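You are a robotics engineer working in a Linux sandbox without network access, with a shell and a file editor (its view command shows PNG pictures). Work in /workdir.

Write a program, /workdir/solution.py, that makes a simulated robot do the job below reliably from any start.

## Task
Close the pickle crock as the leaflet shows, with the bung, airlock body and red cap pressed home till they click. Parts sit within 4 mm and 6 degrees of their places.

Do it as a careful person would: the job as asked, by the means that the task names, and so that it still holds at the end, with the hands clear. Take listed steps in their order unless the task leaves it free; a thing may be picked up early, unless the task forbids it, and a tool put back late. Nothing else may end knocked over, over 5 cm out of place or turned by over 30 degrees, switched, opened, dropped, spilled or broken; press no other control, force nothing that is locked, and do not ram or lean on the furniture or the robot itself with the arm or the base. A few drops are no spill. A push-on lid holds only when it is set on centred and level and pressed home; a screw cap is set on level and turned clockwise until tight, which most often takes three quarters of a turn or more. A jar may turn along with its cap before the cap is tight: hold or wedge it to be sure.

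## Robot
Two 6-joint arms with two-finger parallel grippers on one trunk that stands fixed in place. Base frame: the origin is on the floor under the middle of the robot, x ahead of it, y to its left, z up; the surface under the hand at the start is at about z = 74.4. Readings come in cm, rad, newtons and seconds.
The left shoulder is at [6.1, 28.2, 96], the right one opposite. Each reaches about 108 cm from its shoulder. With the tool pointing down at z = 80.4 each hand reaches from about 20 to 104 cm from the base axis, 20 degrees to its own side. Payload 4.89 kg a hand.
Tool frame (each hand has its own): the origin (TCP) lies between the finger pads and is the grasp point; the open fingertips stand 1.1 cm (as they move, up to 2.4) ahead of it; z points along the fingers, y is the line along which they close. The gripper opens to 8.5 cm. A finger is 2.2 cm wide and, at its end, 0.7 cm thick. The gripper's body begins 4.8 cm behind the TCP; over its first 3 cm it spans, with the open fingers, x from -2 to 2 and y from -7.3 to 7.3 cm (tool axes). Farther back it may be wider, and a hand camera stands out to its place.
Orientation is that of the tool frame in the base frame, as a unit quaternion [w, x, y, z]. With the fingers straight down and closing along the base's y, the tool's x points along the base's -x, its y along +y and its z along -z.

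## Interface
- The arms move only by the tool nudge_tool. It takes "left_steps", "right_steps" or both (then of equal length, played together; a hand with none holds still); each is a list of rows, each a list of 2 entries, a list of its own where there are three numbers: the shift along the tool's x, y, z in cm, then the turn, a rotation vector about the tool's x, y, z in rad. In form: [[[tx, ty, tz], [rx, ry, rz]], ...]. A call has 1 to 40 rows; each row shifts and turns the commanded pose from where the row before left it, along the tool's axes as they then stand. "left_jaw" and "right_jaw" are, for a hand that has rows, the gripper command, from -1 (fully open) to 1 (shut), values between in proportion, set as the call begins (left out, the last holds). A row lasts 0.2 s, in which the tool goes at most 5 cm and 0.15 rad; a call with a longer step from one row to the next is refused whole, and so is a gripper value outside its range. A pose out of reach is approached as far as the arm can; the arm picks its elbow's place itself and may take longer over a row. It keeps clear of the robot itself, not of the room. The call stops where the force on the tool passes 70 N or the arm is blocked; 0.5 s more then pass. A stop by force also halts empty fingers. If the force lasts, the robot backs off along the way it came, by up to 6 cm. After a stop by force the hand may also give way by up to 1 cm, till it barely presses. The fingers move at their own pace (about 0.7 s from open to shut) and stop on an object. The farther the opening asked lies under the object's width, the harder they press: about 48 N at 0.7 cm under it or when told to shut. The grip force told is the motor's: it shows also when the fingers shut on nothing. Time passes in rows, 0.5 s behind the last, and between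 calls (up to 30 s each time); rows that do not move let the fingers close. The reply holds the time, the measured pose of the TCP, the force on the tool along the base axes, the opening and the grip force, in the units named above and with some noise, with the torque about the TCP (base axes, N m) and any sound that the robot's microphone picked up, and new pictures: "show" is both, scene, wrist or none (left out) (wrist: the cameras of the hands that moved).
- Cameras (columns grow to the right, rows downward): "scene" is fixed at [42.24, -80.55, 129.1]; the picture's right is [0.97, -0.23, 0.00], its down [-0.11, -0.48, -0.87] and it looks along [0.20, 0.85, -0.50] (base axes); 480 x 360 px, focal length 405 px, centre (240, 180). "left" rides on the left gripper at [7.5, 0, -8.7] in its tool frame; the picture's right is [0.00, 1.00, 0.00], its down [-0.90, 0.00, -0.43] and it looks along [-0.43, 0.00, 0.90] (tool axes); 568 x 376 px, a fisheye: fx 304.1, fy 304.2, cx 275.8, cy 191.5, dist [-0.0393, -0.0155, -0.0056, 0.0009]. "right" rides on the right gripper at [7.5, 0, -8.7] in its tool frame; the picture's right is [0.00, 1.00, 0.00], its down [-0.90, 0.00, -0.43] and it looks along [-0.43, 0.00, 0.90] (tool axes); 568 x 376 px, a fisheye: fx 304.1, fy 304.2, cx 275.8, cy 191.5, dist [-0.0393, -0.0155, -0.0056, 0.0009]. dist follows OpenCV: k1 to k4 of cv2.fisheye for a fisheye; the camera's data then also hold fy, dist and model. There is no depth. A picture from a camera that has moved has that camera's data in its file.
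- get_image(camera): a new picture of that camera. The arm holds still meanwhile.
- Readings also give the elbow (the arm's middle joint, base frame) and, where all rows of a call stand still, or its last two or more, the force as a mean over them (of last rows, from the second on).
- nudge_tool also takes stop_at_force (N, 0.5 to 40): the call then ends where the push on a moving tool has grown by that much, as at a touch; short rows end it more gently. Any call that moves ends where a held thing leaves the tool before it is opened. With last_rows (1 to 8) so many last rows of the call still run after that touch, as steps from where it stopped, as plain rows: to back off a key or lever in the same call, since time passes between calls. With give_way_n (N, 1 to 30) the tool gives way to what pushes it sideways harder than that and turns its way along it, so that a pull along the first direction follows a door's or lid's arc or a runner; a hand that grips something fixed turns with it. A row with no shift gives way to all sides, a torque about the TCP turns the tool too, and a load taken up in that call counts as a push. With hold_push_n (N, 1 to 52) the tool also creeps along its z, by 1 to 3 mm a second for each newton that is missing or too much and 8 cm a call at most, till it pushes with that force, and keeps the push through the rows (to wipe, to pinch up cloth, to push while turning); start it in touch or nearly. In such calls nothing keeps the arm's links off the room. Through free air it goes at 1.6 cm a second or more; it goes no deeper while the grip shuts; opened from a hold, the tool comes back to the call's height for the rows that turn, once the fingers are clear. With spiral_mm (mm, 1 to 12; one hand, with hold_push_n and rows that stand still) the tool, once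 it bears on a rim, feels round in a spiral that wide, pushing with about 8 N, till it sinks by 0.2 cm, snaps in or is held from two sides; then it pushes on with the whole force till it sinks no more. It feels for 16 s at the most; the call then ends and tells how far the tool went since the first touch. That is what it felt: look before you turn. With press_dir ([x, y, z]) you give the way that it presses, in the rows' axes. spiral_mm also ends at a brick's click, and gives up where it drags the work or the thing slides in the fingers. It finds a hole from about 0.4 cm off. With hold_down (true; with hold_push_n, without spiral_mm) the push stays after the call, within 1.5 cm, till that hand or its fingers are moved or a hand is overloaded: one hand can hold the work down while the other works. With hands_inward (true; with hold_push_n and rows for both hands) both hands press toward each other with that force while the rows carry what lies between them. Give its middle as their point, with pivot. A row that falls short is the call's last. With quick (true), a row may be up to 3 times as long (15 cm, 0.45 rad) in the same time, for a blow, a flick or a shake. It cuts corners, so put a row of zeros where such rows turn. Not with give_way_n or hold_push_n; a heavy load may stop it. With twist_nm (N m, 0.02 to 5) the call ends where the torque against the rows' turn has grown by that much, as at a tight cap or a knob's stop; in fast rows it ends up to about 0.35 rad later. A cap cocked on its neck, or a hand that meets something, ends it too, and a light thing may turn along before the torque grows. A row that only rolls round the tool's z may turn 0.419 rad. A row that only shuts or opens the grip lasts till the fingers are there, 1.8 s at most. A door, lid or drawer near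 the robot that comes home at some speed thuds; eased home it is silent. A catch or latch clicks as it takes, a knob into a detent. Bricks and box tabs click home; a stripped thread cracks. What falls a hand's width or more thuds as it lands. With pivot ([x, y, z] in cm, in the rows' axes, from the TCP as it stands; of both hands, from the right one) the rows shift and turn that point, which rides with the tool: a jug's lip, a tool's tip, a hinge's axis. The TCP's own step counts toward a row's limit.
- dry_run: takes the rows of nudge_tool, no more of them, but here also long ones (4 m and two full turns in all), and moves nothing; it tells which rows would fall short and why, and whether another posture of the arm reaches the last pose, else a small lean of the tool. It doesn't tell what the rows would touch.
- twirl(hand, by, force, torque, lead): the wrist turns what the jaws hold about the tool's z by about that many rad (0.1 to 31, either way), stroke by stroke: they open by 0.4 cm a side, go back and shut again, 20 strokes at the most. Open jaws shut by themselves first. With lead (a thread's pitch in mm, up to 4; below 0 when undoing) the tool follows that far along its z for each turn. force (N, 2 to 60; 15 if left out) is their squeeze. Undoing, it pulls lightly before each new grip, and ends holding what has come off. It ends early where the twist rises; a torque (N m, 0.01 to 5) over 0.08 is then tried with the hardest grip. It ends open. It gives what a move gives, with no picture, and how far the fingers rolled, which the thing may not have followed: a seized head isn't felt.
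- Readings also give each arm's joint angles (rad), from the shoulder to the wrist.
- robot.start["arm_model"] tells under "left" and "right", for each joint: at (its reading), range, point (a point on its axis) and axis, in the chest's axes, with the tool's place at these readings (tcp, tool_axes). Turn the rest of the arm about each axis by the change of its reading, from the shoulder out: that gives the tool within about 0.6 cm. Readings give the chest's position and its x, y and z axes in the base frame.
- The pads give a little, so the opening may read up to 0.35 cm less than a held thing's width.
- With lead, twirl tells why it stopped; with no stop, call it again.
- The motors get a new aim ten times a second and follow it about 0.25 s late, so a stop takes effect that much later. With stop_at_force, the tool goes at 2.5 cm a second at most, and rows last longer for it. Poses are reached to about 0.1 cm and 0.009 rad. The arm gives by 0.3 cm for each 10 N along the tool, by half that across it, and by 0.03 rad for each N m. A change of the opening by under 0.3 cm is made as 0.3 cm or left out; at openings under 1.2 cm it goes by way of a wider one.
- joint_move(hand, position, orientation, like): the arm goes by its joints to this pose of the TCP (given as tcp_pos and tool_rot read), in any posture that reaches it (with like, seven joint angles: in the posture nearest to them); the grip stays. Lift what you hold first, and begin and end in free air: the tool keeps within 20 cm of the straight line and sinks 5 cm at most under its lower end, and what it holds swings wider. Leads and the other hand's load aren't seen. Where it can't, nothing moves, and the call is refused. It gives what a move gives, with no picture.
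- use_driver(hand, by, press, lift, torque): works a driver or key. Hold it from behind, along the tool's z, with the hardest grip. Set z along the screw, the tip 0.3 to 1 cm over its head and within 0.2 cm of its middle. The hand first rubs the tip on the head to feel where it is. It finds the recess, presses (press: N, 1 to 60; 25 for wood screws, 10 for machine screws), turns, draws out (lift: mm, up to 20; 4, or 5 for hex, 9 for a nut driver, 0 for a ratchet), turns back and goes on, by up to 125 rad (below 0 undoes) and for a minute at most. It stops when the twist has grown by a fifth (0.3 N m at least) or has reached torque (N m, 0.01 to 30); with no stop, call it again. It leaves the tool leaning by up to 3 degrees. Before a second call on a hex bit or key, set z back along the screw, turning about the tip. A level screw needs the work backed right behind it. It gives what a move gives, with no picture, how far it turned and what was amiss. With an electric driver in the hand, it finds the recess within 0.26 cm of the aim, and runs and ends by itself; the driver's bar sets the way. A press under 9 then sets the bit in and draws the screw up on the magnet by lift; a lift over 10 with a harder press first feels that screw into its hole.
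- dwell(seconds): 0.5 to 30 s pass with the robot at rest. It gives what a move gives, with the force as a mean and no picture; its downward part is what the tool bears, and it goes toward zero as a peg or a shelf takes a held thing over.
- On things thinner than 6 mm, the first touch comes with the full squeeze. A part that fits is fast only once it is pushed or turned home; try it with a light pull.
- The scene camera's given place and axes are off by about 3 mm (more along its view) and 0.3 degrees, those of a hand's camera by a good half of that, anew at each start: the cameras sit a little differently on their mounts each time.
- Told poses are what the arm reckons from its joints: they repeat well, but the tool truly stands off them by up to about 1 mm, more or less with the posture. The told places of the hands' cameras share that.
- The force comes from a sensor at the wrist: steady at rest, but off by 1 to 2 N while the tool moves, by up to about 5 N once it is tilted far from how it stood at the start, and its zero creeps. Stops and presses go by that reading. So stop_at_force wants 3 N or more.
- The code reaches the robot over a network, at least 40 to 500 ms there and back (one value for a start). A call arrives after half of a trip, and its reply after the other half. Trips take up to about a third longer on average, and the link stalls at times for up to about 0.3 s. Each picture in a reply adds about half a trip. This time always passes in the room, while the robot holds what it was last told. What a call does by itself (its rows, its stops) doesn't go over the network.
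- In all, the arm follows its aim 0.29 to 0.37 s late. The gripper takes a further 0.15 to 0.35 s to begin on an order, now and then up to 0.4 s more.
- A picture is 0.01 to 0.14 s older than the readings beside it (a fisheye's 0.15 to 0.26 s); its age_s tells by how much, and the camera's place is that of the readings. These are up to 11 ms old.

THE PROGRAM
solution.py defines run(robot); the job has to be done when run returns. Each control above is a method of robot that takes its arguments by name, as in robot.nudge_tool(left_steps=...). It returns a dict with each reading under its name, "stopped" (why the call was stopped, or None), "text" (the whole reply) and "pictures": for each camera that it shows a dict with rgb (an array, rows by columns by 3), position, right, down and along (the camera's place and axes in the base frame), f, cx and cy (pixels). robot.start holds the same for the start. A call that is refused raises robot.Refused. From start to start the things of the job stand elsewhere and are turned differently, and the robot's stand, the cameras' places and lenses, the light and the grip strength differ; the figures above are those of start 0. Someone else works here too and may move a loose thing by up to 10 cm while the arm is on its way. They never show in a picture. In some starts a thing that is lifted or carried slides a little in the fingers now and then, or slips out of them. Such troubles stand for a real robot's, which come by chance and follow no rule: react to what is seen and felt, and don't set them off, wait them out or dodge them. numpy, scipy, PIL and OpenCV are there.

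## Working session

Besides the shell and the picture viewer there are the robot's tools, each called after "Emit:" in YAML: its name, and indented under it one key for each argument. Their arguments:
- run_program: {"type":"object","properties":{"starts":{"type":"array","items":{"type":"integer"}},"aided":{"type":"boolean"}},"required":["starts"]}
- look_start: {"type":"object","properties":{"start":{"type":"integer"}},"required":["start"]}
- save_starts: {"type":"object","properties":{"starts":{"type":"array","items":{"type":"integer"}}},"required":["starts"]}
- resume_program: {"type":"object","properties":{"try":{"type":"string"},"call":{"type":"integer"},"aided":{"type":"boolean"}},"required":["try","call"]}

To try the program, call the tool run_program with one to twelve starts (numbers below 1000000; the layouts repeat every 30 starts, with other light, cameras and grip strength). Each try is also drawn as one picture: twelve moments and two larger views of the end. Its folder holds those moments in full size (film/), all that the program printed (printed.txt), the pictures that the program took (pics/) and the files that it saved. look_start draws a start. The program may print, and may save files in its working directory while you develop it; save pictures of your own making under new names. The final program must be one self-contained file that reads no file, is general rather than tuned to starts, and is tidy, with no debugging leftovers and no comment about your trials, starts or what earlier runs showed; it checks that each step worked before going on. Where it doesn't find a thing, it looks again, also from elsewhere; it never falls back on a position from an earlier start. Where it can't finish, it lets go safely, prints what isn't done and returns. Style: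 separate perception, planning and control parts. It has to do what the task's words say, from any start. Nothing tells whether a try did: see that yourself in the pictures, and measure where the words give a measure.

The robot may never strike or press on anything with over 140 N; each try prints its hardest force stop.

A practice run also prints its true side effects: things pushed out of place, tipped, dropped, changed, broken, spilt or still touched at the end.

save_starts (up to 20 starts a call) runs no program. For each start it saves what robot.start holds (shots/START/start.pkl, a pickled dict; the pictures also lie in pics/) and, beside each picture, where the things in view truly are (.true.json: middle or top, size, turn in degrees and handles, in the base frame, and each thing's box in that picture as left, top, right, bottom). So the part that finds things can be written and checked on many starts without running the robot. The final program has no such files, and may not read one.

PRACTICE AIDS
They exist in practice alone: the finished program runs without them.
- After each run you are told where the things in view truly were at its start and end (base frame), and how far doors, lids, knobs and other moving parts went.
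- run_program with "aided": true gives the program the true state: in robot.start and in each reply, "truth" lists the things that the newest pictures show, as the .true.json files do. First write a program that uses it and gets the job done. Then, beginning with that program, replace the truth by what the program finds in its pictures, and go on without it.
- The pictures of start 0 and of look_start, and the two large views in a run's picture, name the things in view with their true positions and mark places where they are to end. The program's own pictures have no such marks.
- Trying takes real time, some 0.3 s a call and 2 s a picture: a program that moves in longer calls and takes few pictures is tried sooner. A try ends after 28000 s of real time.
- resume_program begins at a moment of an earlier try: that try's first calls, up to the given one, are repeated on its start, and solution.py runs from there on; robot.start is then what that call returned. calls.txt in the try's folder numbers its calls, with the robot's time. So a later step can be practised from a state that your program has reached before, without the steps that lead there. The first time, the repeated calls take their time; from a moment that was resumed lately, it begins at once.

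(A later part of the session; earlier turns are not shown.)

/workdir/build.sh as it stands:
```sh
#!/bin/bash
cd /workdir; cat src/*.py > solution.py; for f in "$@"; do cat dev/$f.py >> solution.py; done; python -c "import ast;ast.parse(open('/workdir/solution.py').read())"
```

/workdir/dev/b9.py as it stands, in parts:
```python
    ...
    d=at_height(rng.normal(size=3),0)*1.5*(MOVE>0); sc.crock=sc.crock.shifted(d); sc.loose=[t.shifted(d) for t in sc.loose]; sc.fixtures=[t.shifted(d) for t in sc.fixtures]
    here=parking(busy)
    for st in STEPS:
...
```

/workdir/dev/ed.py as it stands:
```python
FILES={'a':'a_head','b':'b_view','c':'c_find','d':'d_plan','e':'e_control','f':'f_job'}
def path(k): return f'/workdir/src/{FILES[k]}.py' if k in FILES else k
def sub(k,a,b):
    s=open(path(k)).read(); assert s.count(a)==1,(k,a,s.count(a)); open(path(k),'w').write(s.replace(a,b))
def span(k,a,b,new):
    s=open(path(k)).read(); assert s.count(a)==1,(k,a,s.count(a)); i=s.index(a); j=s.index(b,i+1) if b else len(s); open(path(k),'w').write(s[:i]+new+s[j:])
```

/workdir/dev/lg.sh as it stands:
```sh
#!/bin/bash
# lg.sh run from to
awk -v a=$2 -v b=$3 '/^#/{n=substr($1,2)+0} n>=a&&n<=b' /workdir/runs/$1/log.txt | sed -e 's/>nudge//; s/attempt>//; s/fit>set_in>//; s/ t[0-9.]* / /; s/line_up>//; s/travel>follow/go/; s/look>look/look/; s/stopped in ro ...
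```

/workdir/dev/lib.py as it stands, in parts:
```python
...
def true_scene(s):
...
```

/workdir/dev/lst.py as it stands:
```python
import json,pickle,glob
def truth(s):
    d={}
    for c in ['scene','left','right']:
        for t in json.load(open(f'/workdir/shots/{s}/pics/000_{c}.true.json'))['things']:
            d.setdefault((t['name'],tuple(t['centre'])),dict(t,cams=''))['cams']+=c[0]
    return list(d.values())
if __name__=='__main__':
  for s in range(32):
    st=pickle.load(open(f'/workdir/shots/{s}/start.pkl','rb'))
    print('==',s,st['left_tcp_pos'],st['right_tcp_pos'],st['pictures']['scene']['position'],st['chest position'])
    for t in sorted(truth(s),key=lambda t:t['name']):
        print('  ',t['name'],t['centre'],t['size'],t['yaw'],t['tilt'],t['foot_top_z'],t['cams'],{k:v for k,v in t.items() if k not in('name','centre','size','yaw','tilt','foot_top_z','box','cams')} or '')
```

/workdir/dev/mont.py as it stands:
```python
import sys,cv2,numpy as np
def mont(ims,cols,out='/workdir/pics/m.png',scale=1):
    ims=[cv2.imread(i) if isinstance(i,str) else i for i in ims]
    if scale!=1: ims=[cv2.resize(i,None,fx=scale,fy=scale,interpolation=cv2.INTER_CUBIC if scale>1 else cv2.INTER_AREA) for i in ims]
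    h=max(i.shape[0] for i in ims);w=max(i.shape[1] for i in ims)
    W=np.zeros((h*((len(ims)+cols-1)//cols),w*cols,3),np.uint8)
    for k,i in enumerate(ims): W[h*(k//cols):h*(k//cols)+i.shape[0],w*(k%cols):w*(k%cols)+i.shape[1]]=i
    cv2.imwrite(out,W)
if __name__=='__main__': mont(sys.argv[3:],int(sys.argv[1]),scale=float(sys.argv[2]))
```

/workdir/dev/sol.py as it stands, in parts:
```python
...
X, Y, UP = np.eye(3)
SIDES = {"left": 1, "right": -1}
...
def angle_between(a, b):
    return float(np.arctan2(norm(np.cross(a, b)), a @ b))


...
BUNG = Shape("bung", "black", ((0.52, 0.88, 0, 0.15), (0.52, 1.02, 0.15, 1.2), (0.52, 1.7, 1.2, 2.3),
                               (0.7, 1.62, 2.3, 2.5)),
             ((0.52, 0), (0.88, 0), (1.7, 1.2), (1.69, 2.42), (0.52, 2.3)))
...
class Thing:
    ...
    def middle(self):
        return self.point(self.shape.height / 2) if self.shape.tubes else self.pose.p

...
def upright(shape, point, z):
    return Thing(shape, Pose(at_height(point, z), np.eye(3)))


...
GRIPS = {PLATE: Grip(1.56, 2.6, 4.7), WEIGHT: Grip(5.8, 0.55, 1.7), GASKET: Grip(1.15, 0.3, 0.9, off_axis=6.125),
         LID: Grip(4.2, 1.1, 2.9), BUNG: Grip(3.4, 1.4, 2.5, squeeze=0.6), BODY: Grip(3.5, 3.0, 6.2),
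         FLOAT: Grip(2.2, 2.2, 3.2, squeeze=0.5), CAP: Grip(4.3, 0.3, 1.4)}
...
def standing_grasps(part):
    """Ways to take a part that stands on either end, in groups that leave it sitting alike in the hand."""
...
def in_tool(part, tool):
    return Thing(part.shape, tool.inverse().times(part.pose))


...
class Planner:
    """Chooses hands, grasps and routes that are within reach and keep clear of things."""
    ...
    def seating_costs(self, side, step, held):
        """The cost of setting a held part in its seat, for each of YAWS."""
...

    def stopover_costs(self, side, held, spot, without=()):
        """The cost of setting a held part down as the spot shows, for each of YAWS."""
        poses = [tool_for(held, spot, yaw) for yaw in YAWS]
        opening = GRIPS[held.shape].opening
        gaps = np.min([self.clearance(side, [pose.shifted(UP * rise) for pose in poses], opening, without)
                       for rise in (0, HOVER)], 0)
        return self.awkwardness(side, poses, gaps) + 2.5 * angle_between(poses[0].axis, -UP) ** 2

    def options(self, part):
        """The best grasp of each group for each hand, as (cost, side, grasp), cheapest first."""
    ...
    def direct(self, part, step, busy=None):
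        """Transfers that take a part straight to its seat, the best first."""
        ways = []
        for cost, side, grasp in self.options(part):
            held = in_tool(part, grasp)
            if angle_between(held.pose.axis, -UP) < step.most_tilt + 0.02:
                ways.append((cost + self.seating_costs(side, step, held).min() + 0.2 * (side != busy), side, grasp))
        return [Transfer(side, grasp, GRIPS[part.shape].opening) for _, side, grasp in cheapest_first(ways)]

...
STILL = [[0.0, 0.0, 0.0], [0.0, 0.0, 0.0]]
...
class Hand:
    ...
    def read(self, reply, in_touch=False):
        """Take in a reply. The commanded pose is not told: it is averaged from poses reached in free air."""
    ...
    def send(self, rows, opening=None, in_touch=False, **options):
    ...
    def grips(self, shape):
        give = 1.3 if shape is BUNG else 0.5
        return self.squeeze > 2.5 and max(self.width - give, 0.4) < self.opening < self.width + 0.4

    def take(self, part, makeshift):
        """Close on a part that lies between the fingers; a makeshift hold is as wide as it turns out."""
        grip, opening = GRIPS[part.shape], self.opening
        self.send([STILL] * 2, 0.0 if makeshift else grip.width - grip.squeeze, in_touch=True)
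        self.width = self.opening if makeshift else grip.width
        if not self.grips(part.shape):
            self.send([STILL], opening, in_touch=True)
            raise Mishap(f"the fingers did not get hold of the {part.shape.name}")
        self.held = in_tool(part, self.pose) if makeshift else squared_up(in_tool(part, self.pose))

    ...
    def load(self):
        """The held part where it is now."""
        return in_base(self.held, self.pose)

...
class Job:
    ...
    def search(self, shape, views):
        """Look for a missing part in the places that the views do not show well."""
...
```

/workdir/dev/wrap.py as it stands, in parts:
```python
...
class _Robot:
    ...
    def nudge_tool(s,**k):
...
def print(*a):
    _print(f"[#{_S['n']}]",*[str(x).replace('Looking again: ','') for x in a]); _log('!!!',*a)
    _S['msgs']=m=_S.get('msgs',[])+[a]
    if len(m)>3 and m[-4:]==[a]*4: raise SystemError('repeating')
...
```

```bash
cd /workdir/dev; cat > /tmp/p.py <<'E'
from lib import *
for s in (0,7,9,10,18,22):
    sc,start=true_scene(s); print(s,[(t.middle.round(0),round(t.lean,2)) for t in sc.loose if t.shape is BUNG], sc.crock.middle)
import collections
for d in sorted(glob.glob('/workdir/runs/0*')):
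    try: D=pickle.load(open(d+'/rec.pkl','rb'))
    except Exception: continue
    C=np.array([t['centre'] for r in D['rec'] for t in r['rep'].get('truth') or [] if t['name']=='pickle crock'])
    if len(C) and np.ptp(C,axis=0).max()>0.35: print(d[-12:],np.ptp(C,axis=0))
print(len(glob.glob('/workdir/runs/0*/rec.pkl')))
E
./py
```

```text
0 [(array([76.,  3., 76.]), 0.0)] [63.6  4.4 81.7]
7 [(array([73., 31., 75.]), 0.0)] [78.1 20.7 80.8]
9 [(array([84.,  6., 75.]), 0.0)] [71.6  3.4 81.2]
10 [(array([88.,  0., 75.]), 0.0)] [63.  14.2 81.1]
18 [(array([62., 18., 76.]), 0.0)] [74.2 13.8 81.9]
22 [(array([96., -2., 76.]), 0.0)] [64.1 12.2 81.9]
/013_start15 [8.2 2.2 0. ]
64
```

```bash
cd /workdir/dev; cat > /tmp/p.py <<'E'
from ed import *
sub('d','''    def stopover_costs(self''','''    def needed_tilt(self, step):
        """How far the tool has to lean for a hand to reach the step's seat at all."""
        part = upright(step.shape, np.zeros(3), 0)
        for poses in standing_grasps(part):
            if any(np.isfinite(self.seating_costs(side, step, in_tool(part, poses[0])).min()) for side in SIDES):
                return angle_between(poses[0].axis, -UP)
        return 0.0

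    def stopover_costs(self''')
sub('d','''        ways = []
        for cost, side, grasp in self.options(part):
            held = in_tool(part, grasp)
            if angle_between(held.pose.axis, -UP) < step.most_tilt + 0.02:
''','''        ways, most_tilt = [], max(step.most_tilt, self.needed_tilt(step))
        for cost, side, grasp in self.options(part):
            held = in_tool(part, grasp)
            if angle_between(held.pose.axis, -UP) < most_tilt + 0.02:
''')
E
./py; sed -i 's/^    here=parking(busy)$/    here=parking(busy)\n    if MOVE<0:\n        sc.crock=sc.crock.shifted(X*-MOVE); sc.loose=[t.shifted(X*-MOVE*.7) for t in sc.loose]; sc.fixtures=[t.shifted(X*-MOVE) for t in sc.fixtures]/' b9.py; python b9.py 0 -8 2 12 19 23 24 25 26 27
```

```text
2 eight 5s
12 eight eight 5s
24 lid bung:NONE[108.  11.  76.] 4s
25 eight eight 5s
26  body~ float 6s
27 bung 4s
```

```bash
cd /workdir/dev; cat > tilt.py <<'E'


# ---- dev: pretend that the seat is out of reach for an upright tool
_sc=Planner.seating_costs
def _sc2(self,side,step,held):
    c=_sc(self,side,step,held)
    T=(0.15,0.32)[int(self.scene.table*7)%2] if 'T' not in _S else _S['T']
    if 'T' not in _S: _S['T']=T; print('TILT',T)
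    return c+(np.inf if angle_between(held.pose.axis,-UP)<T-(0.12 if _S['job'].hand.held else 0) else 0)
Planner.seating_costs=_sc2
E
cd ..; ./build.sh wrap tilt
```

```text
(no output)
```

Emit:
run_program:
  starts: [19,24,27,23]
  aided: true

```text
start 19: the program ran to its end; ended at 485 s after 198 calls; force stops 0; side effects: none; picture: runs/020_start19/film.png
truly, at the start (base frame, cm): pickle crock middle [80.6, -2.8, 80.6], turned -93.0 degrees; brine plate middle [75.0, 18.0, 75.8], turned -144.0 degrees; crock weight middle [52.3, 17.3, 74.1], turned 6.0 degrees; crock weight middle [75.2, 35.1, 74.1], turned -101.0 degrees; crock gasket middle [91.8, 14.5, 73.7], turned -11.0 degrees; crock lid middle [94.4, -22.7, 74.7], turned -91.0 degrees; airlock float middle [53.2, -17.2, 74.9], turned 58.0 degrees; rubber bung middle [60.3, -9.1, 74.5], turned -136.0 degrees; airlock body middle [61.1, -17.9, 75.0], turned -167.0 degrees; airlock cap middle [75.6, -19.1, 74.0], turned -27.0 degrees; airlock holder middle [80.5, -33.9, 74.5], turned -90.0 degrees
truly, at the end (base frame, cm): pickle crock middle [80.7, -2.8, 80.6], turned -93.0 degrees; crock gasket middle [80.6, -2.7, 86.7], turned -25.0 degrees; crock lid middle [80.7, -2.7, 88.6], turned -77.0 degrees; airlock float middle [81.0, -2.7, 94.2], turned 59.0 degrees; rubber bung middle [80.7, -2.7, 90.1], turned -172.0 degrees; airlock body middle [80.7, -2.7, 93.0], turned -150.0 degrees; airlock cap middle [80.7, -2.7, 96.4], turned -30.0 degrees
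[#5] TILT 0.15
[#72] the lid is no longer where it was seen.
[#89] the lid slipped out of the fingers.
[#198] The crock is closed.

start 24: the program ran to its end; ended at 873 s after 307 calls; force stops 0; side effects: none; picture: runs/020_start24/film.png
truly, at the start (base frame, cm): pickle crock middle [83.5, 10.7, 81.7], turned 7.0 degrees; brine plate middle [72.1, 30.4, 76.9], turned -78.0 degrees; crock weight middle [77.0, 49.3, 75.3], turned 163.0 degrees; crock weight middle [93.2, 46.9, 75.3], turned -124.0 degrees; crock gasket middle [88.9, 32.1, 74.9], turned -77.0 degrees; crock lid middle [97.1, -4.5, 75.9], turned -172.0 degrees; airlock float middle [83.5, -3.6, 76.0], turned -54.0 degrees; rubber bung middle [102.8, 11.2, 75.7], turned -156.0 degrees; airlock body middle [64.4, 15.5, 76.2], turned 76.0 degrees; airlock cap middle [76.1, -9.4, 75.1], turned -126.0 degrees
truly, at the end (base frame, cm): pickle crock middle [83.5, 10.7, 81.7], turned 7.0 degrees; crock gasket middle [83.5, 10.7, 87.9], turned -89.0 degrees; crock lid middle [83.7, 10.7, 89.8], turned -157.0 degrees; airlock float middle [83.7, 10.7, 95.3], turned -95.0 degrees; rubber bung middle [83.7, 10.7, 91.3], turned -150.0 degrees; airlock body middle [83.7, 10.7, 94.1], turned 89.0 degrees; airlock cap middle [83.7, 10.7, 97.6], turned 1.0 degrees
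[#5] TILT 0.15
[#12] the brine plate slipped out of the fingers.
[#49] the fingers did not get hold of the weight.
[#131] the bung slipped out of the fingers.
[#147] the bung slipped out of the fingers.
[#180] the bung slipped out of the fingers.
[#255] the red cap slipped out of the fingers.
[#307] The crock is closed.

start 27: the program ran to its end; ended at 441 s after 183 calls; force stops 0; side effects: none; picture: runs/020_start27/film.png
truly, at the start (base frame, cm): pickle crock middle [84.4, 11.2, 81.6], turned 83.0 degrees; brine plate middle [61.1, 10.4, 76.8], turned -110.0 degrees; crock weight middle [81.3, 49.9, 75.2], turned 142.0 degrees; crock weight middle [63.6, 46.4, 75.2], turned -15.0 degrees; crock gasket middle [77.4, 31.9, 74.8], turned -108.0 degrees; crock lid middle [91.0, -6.9, 75.8], turned -82.0 degrees; airlock float middle [71.9, 1.1, 75.9], turned -111.0 degrees; rubber bung middle [94.3, -18.9, 75.6], turned 23.0 degrees; airlock body middle [75.6, -12.6, 76.1], turned 160.0 degrees; airlock cap middle [51.5, -8.3, 75.0], turned -131.0 degrees
truly, at the end (base frame, cm): pickle crock middle [84.4, 11.2, 81.6], turned 83.0 degrees; crock gasket middle [84.4, 11.1, 87.8], turned -123.0 degrees; crock lid middle [84.5, 11.2, 89.7], turned -67.0 degrees; airlock float middle [84.5, 11.2, 95.3], turned -113.0 degrees; rubber bung middle [84.5, 11.2, 91.2], turned 37.0 degrees; airlock body middle [84.5, 11.1, 94.1], turned -136.0 degrees; airlock cap middle [84.5, 11.1, 97.5], turned -101.0 degrees
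[#5] TILT 0.15
[#183] The crock is closed.

start 23: the program ran to its end; ended at 404 s after 168 calls; force stops 0; side effects: none; picture: runs/020_start23/film.png
truly, at the start (base frame, cm): pickle crock middle [79.5, -4.1, 80.6], turned 78.0 degrees; brine plate middle [60.3, 15.6, 75.8], turned -97.0 degrees; crock weight middle [49.2, 4.5, 74.1], turned 20.0 degrees; crock weight middle [89.7, 28.8, 74.1], turned -120.0 degrees; crock gasket middle [86.3, 15.0, 73.7], turned -77.0 degrees; crock lid middle [82.5, -25.9, 74.7], turned -104.0 degrees; airlock float middle [57.7, -9.7, 74.9], turned 127.0 degrees; rubber bung middle [64.0, -5.0, 74.5], turned -98.0 degrees; airlock body middle [70.2, -23.3, 75.0], turned 47.0 degrees; airlock cap middle [56.1, -33.3, 74.0], turned 53.0 degrees; airlock holder middle [68.5, -33.5, 74.5], turned -101.0 degrees
truly, at the end (base frame, cm): pickle crock middle [79.5, -4.1, 80.6], turned 78.0 degrees; brine plate middle [79.4, -4.1, 83.3], turned -112.0 degrees; crock weight middle [79.4, -4.1, 82.1], turned 19.0 degrees; crock weight middle [79.4, -4.2, 83.8], turned -150.0 degrees; crock gasket middle [79.5, -4.0, 86.7], turned -95.0 degrees; crock lid middle [79.6, -4.0, 88.6], turned -89.0 degrees; airlock float middle [79.7, -4.0, 94.2], turned 131.0 degrees; rubber bung middle [79.6, -4.0, 90.1], turned -97.0 degrees; airlock body middle [79.6, -4.0, 93.0], turned -152.0 degrees; airlock cap middle [79.6, -4.0, 96.4], turned 68.0 degrees
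[#5] TILT 0.15
[#168] The crock is closed.
```

```bash
cd /workdir/dev; ./lg.sh 020_start24 8 13 170; echo; ./lg.sh 020_start24 45 50 170; echo; ./lg.sh 020_start24 125 131 170; echo; ./lg.sh 020_start24 141 147 170; echo;  ./lg.sh 020_start24 168 180 170; echo; ./lg.sh 020_start24 248 255 170
```

```text
#8 l pick>move n1 [71.88, 30.47, 83.52] F [0.4, -0.1, -0.3] w 3.2 0.1 
#9 l pick>lower n12 [71.87, 30.36, 79.53] F [0.1, 0.1, -0.3] w 3.2 0.1 
#10 l pick>take n2 [71.91, 30.45, 79.53] F [0.0, 0.1, -0.3] w 1.56 50.9 
#11 l pick>rise n6 [71.87, 30.4, 84.94] F [0.1, -0.1, -1.2] w 1.56 50.9 
#12 l go n11 [75.65, 24.87, 98.11] F [0.0, 0.8, 0.1] w 0.6 0.0 thud stopped in row 6 (left hand): the held thing left the tool; the commanded pose is now the 
!!! Looking again: the brine plate slipped out of the fingers.
#13 l again>look_at>go n6 [83.57, 10.57, 98.46] F [-0.2, 0.2, -0.4] w 8.52 0.1 

#45 l pick>move n2 [93.25, 46.91, 81.14] F [-0.1, -0.2, -0.1] w 7.44 0.0 
#46 l pick>lower n12 [93.2, 46.86, 77.08] F [-0.1, 0.7, 0.2] w 7.44 0.0 
#47 l pick>take n2 [93.19, 46.86, 77.07] F [-0.1, 0.6, 0.0] w 4.92 0.0 
#48 l pick>take n1 [93.19, 46.86, 77.07] F [0.0, 0.5, 0.0] w 7.44 0.0 
#49 l pick>rise n6 [93.19, 46.85, 82.63] F [-0.4, -0.1, -0.5] w 7.44 0.0 
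!!! Looking again: the fingers did not get hold of the weight.
#50 l again>park>go n22 [34.98, 38.92, 110.0] F [-0.1, 0.9, -0.8] w 7.44 0.1 

#125 r pick>change_hand>park>go n22 [35.07, -39.09, 109.84] F [0.4, 0.2, 0.2] w 8.48 0.1 
#126 l pick>go n24 [102.31, 12.06, 83.73] F [1.7, -0.1, -0.7] w 5.04 0.0 
#127 l pick>look n2 [102.29, 12.08, 83.65] F [1.9, -0.5, -1.1] w 5.04 0.2 
 near bung@[102.8 11.14 75.59] lean0 ERR[-0. -0.06 -0.11] tt0 moved[-0.12 -0.1 0. ] sc0.54
#128 l pick>move n2 [102.24, 12.01, 82.12] F [2.1, -0.7, -0.9] w 5.04 0.1 
#129 l pick>lower n12 [102.24, 12.0, 78.23] F [1.4, -0.2, -1.2] w 5.04 0.1 
#130 l pick>take n2 [102.2, 12.02, 78.18] F [1.5, -0.6, -0.8] w 3.16 5.4 stopped in row 2 (left hand): the held thing left the tool; the commanded pose is now the 
#131 l pick>rise n6 [102.21, 12.01, 83.53] F [1.7, -0.3, -1.4] w 2.2 0.0 stopped in row 6 (left hand): the held thing left the tool; the commanded pose is now the 
!!! Looking again: the bung slipped out of the fingers.

#141 l inspect>look_at>look n2 [93.78, 11.11, 95.8] F [0.6, -0.3, -0.5] w 8.52 0.1 
 closely bung@[102.73 11.1 75.59] lean0 ERR[ 0.03 -0.1 -0.11] tt0 sc0.58
#142 l pick>go n14 [102.17, 11.94, 83.67] F [1.9, -0.8, -0.4] w 5.04 0.0 
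#143 l pick>look n2 [102.17, 11.96, 83.7] F [1.7, -0.7, -0.6] w 5.04 0.1 
 near bung@[102.74 11.06 75.59] lean0 ERR[ 0.04 -0.14 -0.11] tt0 moved[ 0.01 -0.04 0. ] sc0.56
#144 l pick>move n1 [102.19, 11.98, 82.26] F [1.7, -0.2, -0.8] w 5.04 0.0 
#145 l pick>lower n12 [102.14, 11.96, 78.25] F [1.6, 0.0, -0.9] w 5.04 0.0 
#146 l pick>take n2 [102.15, 12.01, 78.18] F [1.9, -0.3, -0.6] w 3.04 18.5 stopped in row 2 (left hand): the held thing left the tool; the commanded pose is now the 
#147 l pick>rise n6 [102.12, 11.99, 80.48] F [1.5, 0.1, -1.3] w 2.8 0.1 stopped in row 4 (left hand): the held thing left the tool; the commanded pose is now the 
!!! Looking again: the bung slipped out of the fingers.

#168 l set_down>put_down>lower n3 [65.66, -3.69, 78.23] F [2.4, -0.7, 0.1] w 2.96 9.0 TOUCH3 
#169 l set_down>put_down>let_go n2 [65.65, -3.69, 78.23] F [1.7, -0.5, -0.4] w 5.04 0.1 
#170 l set_down>put_down>rise n6 [65.68, -3.67, 83.74] F [1.7, -0.4, -1.3] w 5.04 0.1 
#171 l inspect>look_at>go n9 [67.41, -5.21, 84.99] F [0.1, 0.3, 0.5] w 8.52 0.1 
#172 l inspect>look_at>look n2 [67.42, -5.19, 84.97] F [0.2, 0.1, 0.1] w 8.52 0.1 
#173 l inspect>look_at>go n14 [65.34, -5.73, 84.93] F [0.0, 0.0, 0.0] w 8.52 0.1 
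#174 l inspect>look_at>look n2 [65.34, -5.73, 84.92] F [0.0, 0.3, 0.1] w 8.52 0.1 
 closely bung@[66.19 -4.62 75.59] lean0 ERR[-0.01 -0.02 -0.11] tt0 sc0.59
#175 l pick>go n15 [66.06, -4.55, 83.63] F [0.6, 0.1, -0.3] w 5.04 0.0 
#176 l pick>look n2 [66.06, -4.54, 83.66] F [0.4, 0.1, -0.2] w 5.04 0.0 
 near bung@[66.22 -4.63 75.59] lean0 ERR[ 0.02 -0.03 -0.11] tt0 moved[ 0.03 -0.01 0. ] sc0.63
#177 l pick>move n1 [66.06, -4.56, 82.16] F [0.1, -0.4, 0.1] w 5.04 0.0 
#178 l pick>lower n12 [66.06, -4.59, 78.18] F [-0.1, 0.1, 0.2] w 5.04 0.0 
#179 l pick>take n2 [66.04, -4.58, 78.2] F [0.2, -0.3, 0.6] w 3.12 15.7 stopped in row 2 (left hand): the held thing left the tool; the commanded pose is now the 
#180 l pick>rise n6 [66.06, -4.57, 81.76] F [0.2, -0.4, -0.2] w 2.84 0.1 stopped in row 5 (left hand): the held thing left the tool; the commanded pose is now the 
!!! Looking again: the bung slipped out of the fingers.

#248 l fit>look n2 [83.62, 10.69, 105.88] F [0.4, -0.3, -0.1] w 8.52 0.0 
 near crock@[83.54 10.65 81.64] lean0 ERR[ 0.04 -0.05 -0.06] tt0 moved[-0.02 -0. 0. ] sc0.53
 on_crock float@[83.72 10.69 95.25] lean0 ERR[ 0.12 -0.01 -0.05] tt0 off[0.01 0.02 0.01] sc0.28 col0.97
 near float@[83.72 10.69 95.24] lean0 ERR[ 0.12 -0.01 -0.06] tt0 moved[0.01 0.02 0. ] sc0.28
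#249 l pick>go n12 [75.98, -9.35, 82.4] F [0.7, -0.2, 0.1] w 5.92 0.0 
#250 l pick>look n2 [75.99, -9.33, 82.4] F [0.6, -0.2, 0.1] w 5.92 0.0 
 near red cap@[76.03 -9.44 75.04] lean0 ERR[-0.07 -0.04 -0.06] tt0 moved[-0.07 0.01 0. ] sc0.44
#251 l pick>move n1 [75.95, -9.29, 80.99] F [-0.2, 0.5, 0.1] w 5.92 0.1 
#252 l pick>lower n12 [75.87, -9.32, 76.93] F [0.8, -0.2, 0.1] w 5.92 0.1 
#253 l pick>take n2 [75.86, -9.33, 76.95] F [0.1, -0.2, -0.4] w 4.28 61.3 
#254 l pick>rise n6 [75.92, -9.33, 82.41] F [0.4, -0.7, -0.2] w 4.28 60.4 
#255 l go n13 [77.38, -5.53, 105.18] F [0.2, 0.1, -0.3] w 3.44 0.1 thud stopped in row 8 (left hand): the held thing left the tool; the commanded pose is now the 
!!! Looking again: the red cap slipped out of the fingers.
```

```bash
cd /workdir/runs; python - <<'E'
import glob,re
for f in sorted(glob.glob('0[12]*/log.txt')):
    L=open(f).read().split('\n'); out=[]
    for i,l in enumerate(L):
        if 'take>' in l and any('find_near bung' in x for x in L[i-4:i]) and ' n2' in l:
            g=lambda l:(re.search(r' w (\S+ \S+)',l).group(1)+('*' if 'left the tool' in l else '')) if ' w ' in l else '!'
            out.append(l.split()[0]+' '+'|'.join(g(x) for x in L[i:i+3]))
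    if out: print(f[:11],'   '.join(out))
E
sed -n '130p;131p' 020_start24/calls.txt | cut -c1-600
```

```text
012_start10 #93 3.03 10.1|3.03 9.9|3.03 9.9   #105 3.03 10.4|3.03 10.4|2.81 0.1*   #126 3.03 9.1|3.03 9.3|3.03 9.6
012_start11 #86 3.04 10.0|3.04 8.2|3.04 9.5
012_start12 #114 3.04 11.4|3.04 11.0|3.04 11.2
012_start2/ #98 2.96 11.6|2.93 11.3|2.93 11.5
012_start3/ #86 3.04 9.0|3.04 7.9|3.04 9.0
012_start6/ #86 3.01 14.1|3.01 13.6|3.01 13.4
012_start7/ #101 2.99 7.9|2.99 7.7|2.99 7.7   #113 2.96 8.4|2.96 8.4|2.96 8.4
012_start8/ #104 3.04 9.3|3.04 9.3|3.04 8.5
012_start9/ #87 3.0 10.6|3.0 10.8|3.0 10.2   #99 2.96 10.8|2.96 11.1|2.96 10.9
013_start14 #99 3.08 11.9|3.08 11.2|3.08 11.9   #111 3.08 12.5|3.04 12.1|3.04 12.0
013_start16 #133 3.04 10.3|3.04 10.2|3.04 9.1
013_start17 #87 3.0 10.1*|3.0 9.8|3.0 10.3
013_start18 #87 2.99 9.9|2.99 10.1|2.99 10.0
013_start20 #86 2.99 7.9|2.99 7.7|2.99 7.6
013_start21 #86 3.03 10.0|3.03 10.1|3.03 10.1
013_start22 #100 3.04 10.9|3.04 10.0|3.04 10.7   #112 2.96 11.7|2.96 12.0|2.72 0.0*
013_start23 #89 2.92 12.1*|3.0 9.6|3.0 9.7
013_start25 #94 3.04 8.8|3.04 8.5|3.04 9.3
013_start5/ #99 3.04 8.8|3.04 9.1|3.04 9.1
014_start1/ #90 3.07 9.4|3.07 9.4|3.07 9.3
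014_start15 #93 3.04 8.4|3.01 8.6|3.01 8.0
014_start16 #91 2.84 0.1|5.03 0.1|5.03 0.0   #108 2.99 7.0|2.99 7.3|2.99 7.0   #121 2.96 8.8|2.96 8.3|2.96 7.9
014_start19 #91 3.04 13.0|3.04 12.7|3.04 12.1
014_start22 #128 3.08 10.4|3.04 10.5|3.04 10.6   #141 2.96 13.4|2.96 13.0|2.96 12.8
014_start26 #91 3.04 9.5|3.04 8.8|3.04 9.2
014_start28 #90 3.0 9.2|3.0 8.9|3.0 9.3   #103 3.0 11.3|3.0 11.4|3.0 11.2
014_start29 #128 2.86 16.5|2.86 15.9|2.86 15.9
014_start4/ #107 3.08 10.9|3.04 13.8|3.04 14.2
014_start5/ #91 3.04 8.8|3.04 9.2|3.04 9.1
015_start22 #103 3.08 10.6|3.04 10.7|3.04 10.2   #116 3.04 10.1|3.04 10.3|3.04 10.2
015_start30 #107 3.04 10.4|3.04 10.1|3.04 10.5   #120 3.08 13.7|3.08 13.2|3.08 13.5
015_start31 #106 2.97 11.2|2.97 10.7|2.97 11.0
015_start33 #123 3.0 14.0|3.0 13.8|3.0 14.0   #143 3.35 44.2|3.35 43.8|3.35 43.3
016_start11 #113 3.04 9.5|3.04 9.8|!   #135 2.95 8.5|2.95 8.3|2.95 8.3   #180 3.04 10.2|3.01 10.3|3.01 10.4   #233 3.04 9.3|3.04 8.3|3.04 9.6
016_start13 #139 3.0 13.6|3.0 13.4|!
016_start6/ #130 3.04 11.6|3.04 11.4|!
017_start14 #108 3.04 12.3|3.04 12.0|!   #125 3.04 11.4|3.04 11.0|3.04 11.3
017_start17 #108 3.12 13.2*|3.0 10.0|!   #130 3.04 13.3|3.04 12.7|3.04 12.9   #148 2.96 12.2|2.96 12.0|2.96 11.3   #165 3.0 11.6|2.96 11.8|2.96 11.0
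017_start18 #90 3.04 9.9|3.04 10.4|!   #107 2.99 9.8|2.99 9.3|2.99 9.8
017_start20 #106 2.99 8.1|2.99 7.6|!
017_start3/ #91 3.08 8.8|3.04 8.3|!
017_start7/ #90 2.99 7.2|2.99 6.8|2.99 7.6   #107 2.99 7.4|2.99 7.4|2.99 7.4
018_start12 #141 3.04 11.0|3.04 11.6|3.04 11.3
018_start21 #90 3.03 10.5|3.03 9.7|3.03 9.8
018_start25 #133 3.04 8.8|3.04 8.8|!   #145 3.33 29.4|3.33 30.2|3.33 29.3
018_start4/ #119 3.08 11.2|3.08 11.8|3.08 11.5
018_start9/ #104 3.0 11.6|3.0 10.6|3.0 10.9   #121 3.0 10.3|3.0 9.8|3.0 10.4
020_start19 #124 3.28 4.0*|3.04 13.4|3.0 13.2
020_start23 #93 3.0 10.0|3.0 9.8|3.0 10.2
020_start24 #130 3.16 5.4*|2.2 0.0*|!   #146 3.04 18.5*|2.8 0.1*|!   #162 2.96 9.6|2.96 8.9|2.96 9.5   #179 3.12 15.7*|2.84 0.1*|!   #195 2.8 15.6|2.8 15.5|2.8 15.4
020_start27 #91 3.04 9.2|3.04 8.2|3.04 8.5   #109 3.04 8.9|3.04 9.7|3.04 9.2
130 360.5 s nudge_tool
131 362.4 s nudge_tool
```

```bash
cd /workdir; cat > solution.py <<'E'
import numpy as np
S=[[0,0,0],[0,0,0]]
def run(robot):
    def go(o,n,tag=''):
        r=robot.nudge_tool(left_steps=[S]*n,**({'left_jaw':1-2*o/8.5} if o is not None else {}))
        return f"{r['left_grip_width']}/{r['left_grip_force']}{'*' if r['stopped'] else ''}"
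    for seq in ([2.8],[2.8],[3.6,2.8],[3.6,2.8],[2.5],[2.5],[3.0],[3.0],[3.2,2.8],[2.2],[0.0]):
        print(seq,*[go(o,2) for o in seq],'|',*[go(None,1) for _ in range(6)]); go(5.0,2)
E
```

```text
(no output)
```

Emit:
resume_program:
  try: "020_start24"
  call: 129

```text
start 24: the program ran to its end; ended at 488 s after 91 calls; force stops 0; side effects: none; picture: runs/021_start24/film.png
truly, at the start (base frame, cm): pickle crock middle [83.5, 10.7, 81.7], turned 7.0 degrees; brine plate middle [72.1, 30.4, 76.9], turned -78.0 degrees; crock weight middle [77.0, 49.3, 75.3], turned 163.0 degrees; crock weight middle [93.2, 46.9, 75.3], turned -124.0 degrees; crock gasket middle [88.9, 32.1, 74.9], turned -77.0 degrees; crock lid middle [97.1, -4.5, 75.9], turned -172.0 degrees; airlock float middle [83.5, -3.6, 76.0], turned -54.0 degrees; rubber bung middle [102.8, 11.2, 75.7], turned -156.0 degrees; airlock body middle [64.4, 15.5, 76.2], turned 76.0 degrees; airlock cap middle [76.1, -9.4, 75.1], turned -126.0 degrees
truly, at the end (base frame, cm): pickle crock middle [83.5, 10.7, 81.7], turned 7.0 degrees; brine plate middle [83.7, 10.7, 84.4], turned -91.0 degrees; crock weight middle [83.6, 10.6, 83.3], turned 133.0 degrees; crock weight middle [83.7, 10.6, 85.0], turned -151.0 degrees; crock gasket middle [83.5, 10.7, 87.9], turned -89.0 degrees; crock lid middle [83.5, 10.7, 89.8], turned -157.0 degrees; airlock float middle [83.5, -3.6, 76.0], turned -54.0 degrees; rubber bung middle [103.0, 10.6, 75.7], turned -163.0 degrees; airlock body middle [64.4, 15.5, 76.2], turned 76.0 degrees; airlock cap middle [76.1, -9.4, 75.1], turned -126.0 degrees; crock leaflet middle [118.4, 7.2, 87.7], turned -85.0 degrees; airlock holder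 middle [91.8, -17.3, 75.6], turned -82.0 degrees
[2.8] 3.16/5.0* | 2.76/35.6* 2.96/12.2 2.96/11.7 2.96/12.2 2.96/11.8 2.96/11.5
[2.8] 3.12/1.8* | 3.16/3.6* 3.12/2.2* 3.16/3.6* 3.12/12.5* 3.16/2.5* 3.16/3.0*
[3.6, 2.8] 3.6/0.1 3.12/2.4* | 3.08/14.4* 2.88/11.2 2.88/12.2 2.88/11.9 2.88/11.7 2.88/11.8
[3.6, 2.8] 3.64/0.0 2.84/14.7 | 2.84/15.0 2.84/14.8 2.84/14.7 2.84/14.6 2.84/14.7 2.84/14.6
[2.5] 2.72/19.9 | 2.72/19.9 2.72/19.5 2.72/19.5 2.72/19.8 2.72/19.2 2.72/19.9
[2.5] 2.72/19.6 | 2.8/16.7 2.68/21.5 2.72/12.5 2.72/22.2 2.72/20.0 2.76/18.6
[3.0] 3.08/5.4 | 3.08/5.1 3.08/5.3 3.08/5.3 3.08/4.7 3.08/4.8 3.08/5.1
[3.0] 3.08/5.5 | 3.08/6.0 3.08/5.3 3.08/5.4 3.08/5.3 3.08/5.7 3.08/5.2
[3.2, 2.8] 3.2/1.8 3.12/13.1* | 3.76/0.8* 3.12/2.6* 3.16/2.8* 2.48/37.8 3.08/14.0* 3.16/3.7*
[2.2] 2.6/28.0 | 2.6/27.6 2.6/27.5 2.6/27.4 2.6/27.6 2.6/28.1 2.6/28.3
[0.0] 2.24/61.4 | 2.24/61.7 2.24/61.6 2.24/61.2 2.24/61.4 2.24/61.6 2.24/61.6
```

```bash
cd /workdir/runs; python - <<'E'
import glob,re,collections
D=collections.defaultdict(list)
for f in sorted(glob.glob('0[12]*/log.txt')):
    cur=None
    for l in open(f):
        m=re.match(r'\s+find_near ([a-z ]+)@',l)
        if m: last=m.group(1)
        if 'take>' in l: cur=last
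        if 'let_go' in l or '!!!' in l: cur=None
        m=re.search(r' w (\S+) (\S+)',l)
        if cur and m and float(m.group(2))>2.5 and float(m.group(1))>0.2: D[cur].append((float(m.group(1)),float(m.group(2))))
for k,v in D.items(): print(k,len(v),'w',sorted(v)[:3],sorted(v)[-2:],'F',min(b for a,b in v),max(b for a,b in v))
E
cd ../dev; ./lg.sh 020_start24 44 44 170;  ./lg.sh 020_start24 55 59 300 | grep -v '^#'
```

```text
brine plate 428 w [(1.55, 36.1), (1.55, 36.6), (1.55, 36.9)] [(1.61, 47.7), (1.61, 47.8)] F 33.1 54.6
weight 1367 w [(5.59, 29.4), (5.59, 29.4), (5.59, 29.7)] [(5.81, 62.0), (5.81, 62.1)] F 29.4 62.1
gasket 433 w [(1.04, 29.1), (1.04, 29.2), (1.04, 29.6)] [(1.19, 37.6), (1.19, 38.3)] F 29.1 55.0
lid 384 w [(4.05, 52.0), (4.05, 52.3), (4.05, 60.5)] [(4.22, 51.1), (4.22, 51.4)] F 37.0 62.1
bung 693 w [(2.29, 52.2), (2.29, 52.8), (2.29, 53.5)] [(3.4, 60.7), (3.4, 60.8)] F 4.0 62.0
airlock body 637 w [(3.35, 30.0), (3.35, 30.3), (3.35, 30.4)] [(7.21, 47.9), (7.21, 48.4)] F 30.0 62.1
float 366 w [(2.18, 27.0), (2.18, 27.1), (2.18, 27.1)] [(2.26, 28.7), (2.26, 29.1)] F 21.5 40.4
red cap 661 w [(4.17, 43.9), (4.17, 47.5), (4.17, 47.5)] [(4.38, 48.8), (4.38, 48.8)] F 30.1 62.3
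#44 l pick>look n2 [93.38, 46.94, 82.58] F [0.0, -0.1, -0.3] w 7.44 0.1 
 near weight@[93.23 46.92 75.2 ] lean0 ERR[ 0.03 0.02 -0.1 ] tt0 moved[-0.15 -0.01 0. ] sc0.57
 read_scene table 74.35 crock[83.6 10.6]; plate[83.7 10.6]; asket[89. 32.]; lid[97.3 -4.5]; eight[77.1 49.3]; eight[85.1 50.6]; d cap[76.1 -9.5]; float[83.6 -3.7]; bung[102.9 11.2]; body[64.4 15.5]L90; rktop[47.6 9.1]; aflet[109.4 6.3]; older[ 92.4 -17.6]
 closely weight@[76.97 49.28 75.2 ] lean0 ERR[-0.03 -0.02 -0.1 ] tt0 sc0.53
```

```bash
cd /workdir/dev; cat > /tmp/p.py <<'E'
from ed import *
sub('e','give = 1.3 if shape is BUNG else 0.5','give = 1.8 if shape is BUNG else 0.5')
sub('e','''        """Close on a part that lies between the fingers; a makeshift hold is as wide as it turns out."""
        grip, opening = GRIPS[part.shape], self.opening
        self.send([STILL] * 2, 0.0 if makeshift else grip.width - grip.squeeze, in_touch=True)
''','''        """Close on a part between the fingers, harder if they chatter. A makeshift hold is as wide as it turns out."""
        grip, opening = GRIPS[part.shape], self.opening
        for squeeze in (grip.squeeze, 2 * grip.squeeze, grip.width):
            if not self.send([STILL] * 4, 0.0 if makeshift else grip.width - squeeze, in_touch=True)["stopped"]:
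                break
''')
sub('/workdir/dev/tilt.py',"T=(0.15,0.32)[int(self.scene.table*7)%2] if","T=0.32 if")
E
./py; cd ..; ./build.sh wrap tilt
```

```text
(no output)
```

Emit:
run_program:
  starts: [24,12,25,26]
  aided: true

```text
start 24: the program ran to its end; ended at 449 s after 183 calls; force stops 0; side effects: none; picture: runs/022_start24/film.png
truly, at the start (base frame, cm): pickle crock middle [83.5, 10.7, 81.7], turned 7.0 degrees; brine plate middle [72.1, 30.4, 76.9], turned -78.0 degrees; crock weight middle [77.0, 49.3, 75.3], turned 163.0 degrees; crock weight middle [93.2, 46.9, 75.3], turned -124.0 degrees; crock gasket middle [88.9, 32.1, 74.9], turned -77.0 degrees; crock lid middle [97.1, -4.5, 75.9], turned -172.0 degrees; airlock float middle [83.5, -3.6, 76.0], turned -54.0 degrees; rubber bung middle [102.8, 11.2, 75.7], turned -156.0 degrees; airlock body middle [64.4, 15.5, 76.2], turned 76.0 degrees; airlock cap middle [76.1, -9.4, 75.1], turned -126.0 degrees
truly, at the end (base frame, cm): pickle crock middle [83.5, 10.7, 81.7], turned 7.0 degrees; crock gasket middle [83.5, 10.7, 87.9], turned -95.0 degrees; crock lid middle [83.5, 10.5, 89.8], turned -157.0 degrees; airlock float middle [83.5, 10.6, 95.3], turned -95.0 degrees; rubber bung middle [83.5, 10.5, 91.3], turned -143.0 degrees; airlock body middle [83.5, 10.5, 94.1], turned 90.0 degrees; airlock cap middle [83.5, 10.5, 97.6], turned -111.0 degrees
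[#5] TILT 0.32
[#183] The crock is closed.

start 12: the program ran to its end; ended at 432 s after 186 calls; force stops 0; side effects: none; picture: runs/022_start12/film.png
truly, at the start (base frame, cm): pickle crock middle [83.5, -18.2, 80.4], turned 78.0 degrees; brine plate middle [51.9, 11.4, 75.6], turned 36.0 degrees; crock weight middle [78.4, 18.7, 74.0], turned 166.0 degrees; crock weight middle [94.9, 13.9, 74.0], turned -125.0 degrees; crock gasket middle [78.9, 1.8, 73.6], turned -80.0 degrees; crock lid middle [81.5, -35.1, 74.6], turned -105.0 degrees; airlock float middle [70.5, -22.5, 74.7], turned -68.0 degrees; rubber bung middle [56.2, -25.7, 74.4], turned -177.0 degrees; airlock body middle [70.3, -12.2, 74.9], turned -45.0 degrees; airlock cap middle [44.2, -37.1, 73.8], turned 156.0 degrees; airlock holder middle [66.7, -44.3, 74.3], turned -105.0 degrees
truly, at the end (base frame, cm): pickle crock middle [83.5, -18.1, 80.4], turned 77.0 degrees; brine plate middle [83.6, -18.1, 83.1], turned -9.0 degrees; crock weight middle [83.7, -18.1, 82.0], turned -137.0 degrees; crock gasket middle [83.5, -17.9, 86.6], turned -102.0 degrees; crock lid middle [83.7, -18.1, 88.5], turned -90.0 degrees; airlock float middle [83.6, -17.9, 94.0], turned -48.0 degrees; rubber bung middle [83.7, -18.1, 90.0], turned -162.0 degrees; airlock body middle [83.7, -18.1, 92.8], turned -151.0 degrees; airlock cap middle [83.7, -18.1, 96.2], turned -174.0 degrees
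[#5] TILT 0.32
[#186] The crock is closed.

start 25: the program ran to its end; ended at 580 s after 208 calls; force stops 0; side effects: none; picture: runs/022_start25/film.png
truly, at the start (base frame, cm): pickle crock middle [77.3, -2.4, 81.1], turned -6.0 degrees; brine plate middle [59.8, 8.7, 76.3], turned 120.0 degrees; crock weight middle [67.7, 36.5, 74.7], turned -34.0 degrees; crock weight middle [88.9, 34.3, 74.7], turned -83.0 degrees; crock gasket middle [87.9, 20.1, 74.3], turned -6.0 degrees; crock lid middle [92.1, -20.5, 75.3], turned -88.0 degrees; airlock float middle [95.1, -36.7, 75.4], turned -45.0 degrees; rubber bung middle [69.8, -26.1, 75.1], turned 82.0 degrees; airlock body middle [51.8, -22.3, 75.6], turned -60.0 degrees; airlock cap middle [80.0, -25.3, 74.5], turned -123.0 degrees; airlock holder middle [78.4, -33.6, 75.0], turned -90.0 degrees
truly, at the end (base frame, cm): pickle crock middle [77.3, -2.4, 81.1], turned -6.0 degrees; crock lid middle [77.3, -2.4, 89.2], turned -72.0 degrees; airlock float middle [77.4, -2.3, 94.8], turned -28.0 degrees; rubber bung middle [77.3, -2.4, 90.7], turned 97.0 degrees; airlock body middle [77.3, -2.4, 93.6], turned 154.0 degrees; airlock cap middle [77.3, -2.4, 97.0], turned 178.0 degrees
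[#5] TILT 0.32
[#123] the airlock body slipped out of the fingers.
[#208] The crock is closed.

start 26: the program ran to its end; ended at 570 s after 237 calls; force stops 0; side effects: none; picture: runs/022_start26/film.png
truly, at the start (base frame, cm): pickle crock middle [76.9, 3.6, 81.2], turned -168.0 degrees; brine plate middle [52.8, 18.9, 76.4], turned -2.0 degrees; crock weight middle [62.2, 45.8, 74.8], turned -4.0 degrees; crock weight middle [70.2, 20.9, 74.8], turned -174.0 degrees; crock gasket middle [83.8, 29.0, 74.4], turned -111.0 degrees; crock lid middle [75.4, -17.8, 75.4], turned 7.0 degrees; airlock float middle [60.7, -40.5, 75.5], turned 174.0 degrees; rubber bung middle [60.1, 0.0, 75.2], turned 66.0 degrees; airlock body middle [92.7, -8.0, 75.7], turned 7.0 degrees; airlock cap middle [50.2, -10.6, 74.6], turned -62.0 degrees; airlock holder middle [74.5, -31.1, 75.1], turned -90.0 degrees
truly, at the end (base frame, cm): pickle crock middle [76.9, 3.6, 81.2], turned -168.0 degrees; crock lid middle [77.0, 3.7, 89.3], turned 24.0 degrees; rubber bung middle [77.0, 3.7, 90.8], turned 82.0 degrees; airlock body middle [77.0, 3.7, 93.6], turned -160.0 degrees; airlock cap middle [77.0, 3.7, 97.1], turned -105.0 degrees
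[#5] TILT 0.32
[#116] the fingers met something on their way to the airlock body.
[#187] the red cap slipped out of the fingers.
[#237] The crock is closed.
```

```bash
cd /workdir/dev; ./lg.sh 022_start26 110 117 170; grep -n "float" ../runs/022_start26/log.txt | grep -v read_scene | cut -c1-170; grep read_scene ../runs/022_start26/log.txt | head -2| cut -c1-400;  ./lg.sh 022_start26 186 215 130 | grep -v "survey\|look n2\|>go"
```

```text
#110 r inspect>look_at>look n2 [91.82, -8.76, 84.95] F [-0.7, 0.1, 0.7] w 8.52 0.0 
 closely airlock body@[92.76 -7.87 75.54] lean90 ERR[ 3.96 3.83 -0.16] tt90 sc0.22
#111 r pick>go n18 [92.72, -7.49, 82.3] F [-0.4, -0.6, -0.2] w 5.12 0.0 
#112 r pick>look n2 [92.71, -7.54, 82.23] F [-0.1, -1.2, 0.0] w 5.12 0.1 
 near airlock body@[92.02 -8.88 75.54] lean90 ERR[ 3.22 2.82 -0.16] tt90 moved[-0.73 -1.01 0. ] sc0.10
#113 r pick>move n2 [92.08, -8.6, 80.79] F [0.3, -0.7, 0.1] w 5.12 0.0 
#114 r pick>lower n12 [92.03, -8.55, 79.66] F [-0.3, -0.8, 2.2] w 5.12 0.4 TOUCH6 
#115 r pick>lower n9 [92.03, -8.56, 79.65] F [-0.1, -0.4, 2.3] w 5.12 0.0 TOUCH3 
#116 r pick>rise n6 [92.01, -8.56, 85.13] F [0.2, -0.8, -0.4] w 5.12 0.1 
!!! Looking again: the fingers met something on their way to the airlock body.
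#117 r again>park>go n22 [34.9, -38.97, 109.85] F [0.4, -0.3, 0.0] w 5.12 0.1 
221:    find_near float@[ 60.87 -40.55  75.39] lean0 ERR[ 0.17 -0.05 -0.11] truetilt0 moved[0.12 0.16 0.  ] sc0.50
228:    find_in_hand float@[ 77.18   3.71 100.85] lean3 ERR[ 0.08  0.01 -0.05] truetilt2 moved[-0.02  0.02 -0.07] sc0.47
240:    find_on_crock float@[77.07  3.75 94.68] lean0 ERR[ 0.17  0.05 -0.12] truetilt0 off[ 0.01  0.03 -0.01] sc0.15 col0.68
241:    find_near None expected float@[77.06  3.71 94.69] lean0 ERR[ 0.16  0.01 -0.11] truetilt0
    read_scene table 73.78 crock[77.   3.6]; asket[83.9 29. ]; lid[ 75.6 -17.9]; plate[52.9 18.8]; eight[62.3 45.8]; eight[70.3 20.8]; d cap[ 50.3 -10.6]; float[ 60.7 -40.7]; bung[60.2 -0. ];  body[92.9 -8.1]L90; rktop[34.8  0.8]; aflet[98.2 -0.1]; older[ 74.8 -31.6]
    read_scene table 73.79 crock[76.9  3.6]; plate[77.1  3.4]; eight[77.2  3.5]; eight[77.1  3.4]; asket[77.   3.6]; lid[77.   3.5]; bung[77.   3.5]; d cap[ 50.2 -10.7]; float[ 60.8 -40.7];  body[ 89.  -11.8]L90; rktop[34.8  0.8]; aflet[98.2 -0. ]; older[ 74.8 -31.6]
#186 r pick>rise n6 [49.92, -10.6, 82.3] F [-0.2, 0.1, 0.0] w 4.28 50.8 
#187 r go n15 [55.91, -7.47, 105.09] F [-0.2, -0.4, 0.4] w 3.48 0.6 thud stopped in row 8 (right hand): the held thing left the to
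!!! Looking again: the red cap slipped out of the fingers.
 near crock@[76.97 3.56 81.09] lean0 ERR[ 0.17 -0.04 -0.11] tt0 moved[ 0.1 -0.05 0. ] sc0.46
 on_crock None 
 astray None
 read_scene table 73.79 crock[77. 3.6]; plate[77.1 3.4]; eight[77.2 3.5]; eight[77.1 3.4]; asket[77. 3.7]; lid[77. 3.5]; bung[77.1
 closely red cap@[53.41 -8.29 74.49] lean180 ERR[ 0.01 0.01 -0.11] tt180 sc0.50
 near red cap@[53.54 -8.2 74.49] lean180 ERR[ 0.14 0.1 -0.11] tt180 moved[0.13 0.09 0. ] sc0.45
#204 r pick>move n1 [52.25, -8.62, 80.27] F [-1.8, -0.2, 1.8] w 5.92 0.0 
#205 r pick>lower n12 [52.26, -8.64, 76.24] F [-1.7, -0.7, 1.9] w 5.92 0.0 
#206 r pick>take n4 [52.25, -8.64, 76.24] F [-1.9, -0.5, 2.3] w 4.28 51.2 
#207 r pick>rise n6 [52.22, -8.64, 81.63] F [-2.0, -0.3, 1.5] w 4.28 50.9 
 in_hand red cap@[54.61 -9.06 82.95] lean57 ERR[-0.09 0.04 -0.05] tt57 moved[-0.07 -0.01 -0.12] sc0.49
#210 r set_down>move n1 [56.45, -9.48, 81.7] F [-0.5, -3.4, 0.2] w 4.28 50.8 
#211 r set_down>put_down>lower n12 [56.47, -9.53, 77.69] F [-0.5, -4.3, -0.1] w 4.28 50.4 
#212 r set_down>put_down>let_go n2 [56.47, -9.53, 77.69] F [-0.5, -4.1, 0.1] w 5.96 0.0 
#213 r set_down>put_down>rise n6 [56.43, -9.53, 83.1] F [-0.9, -4.1, -0.8] w 5.96 0.1 
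```

```bash
cd /workdir; ./build.sh wrap inject f1
```

```text
(no output)
```

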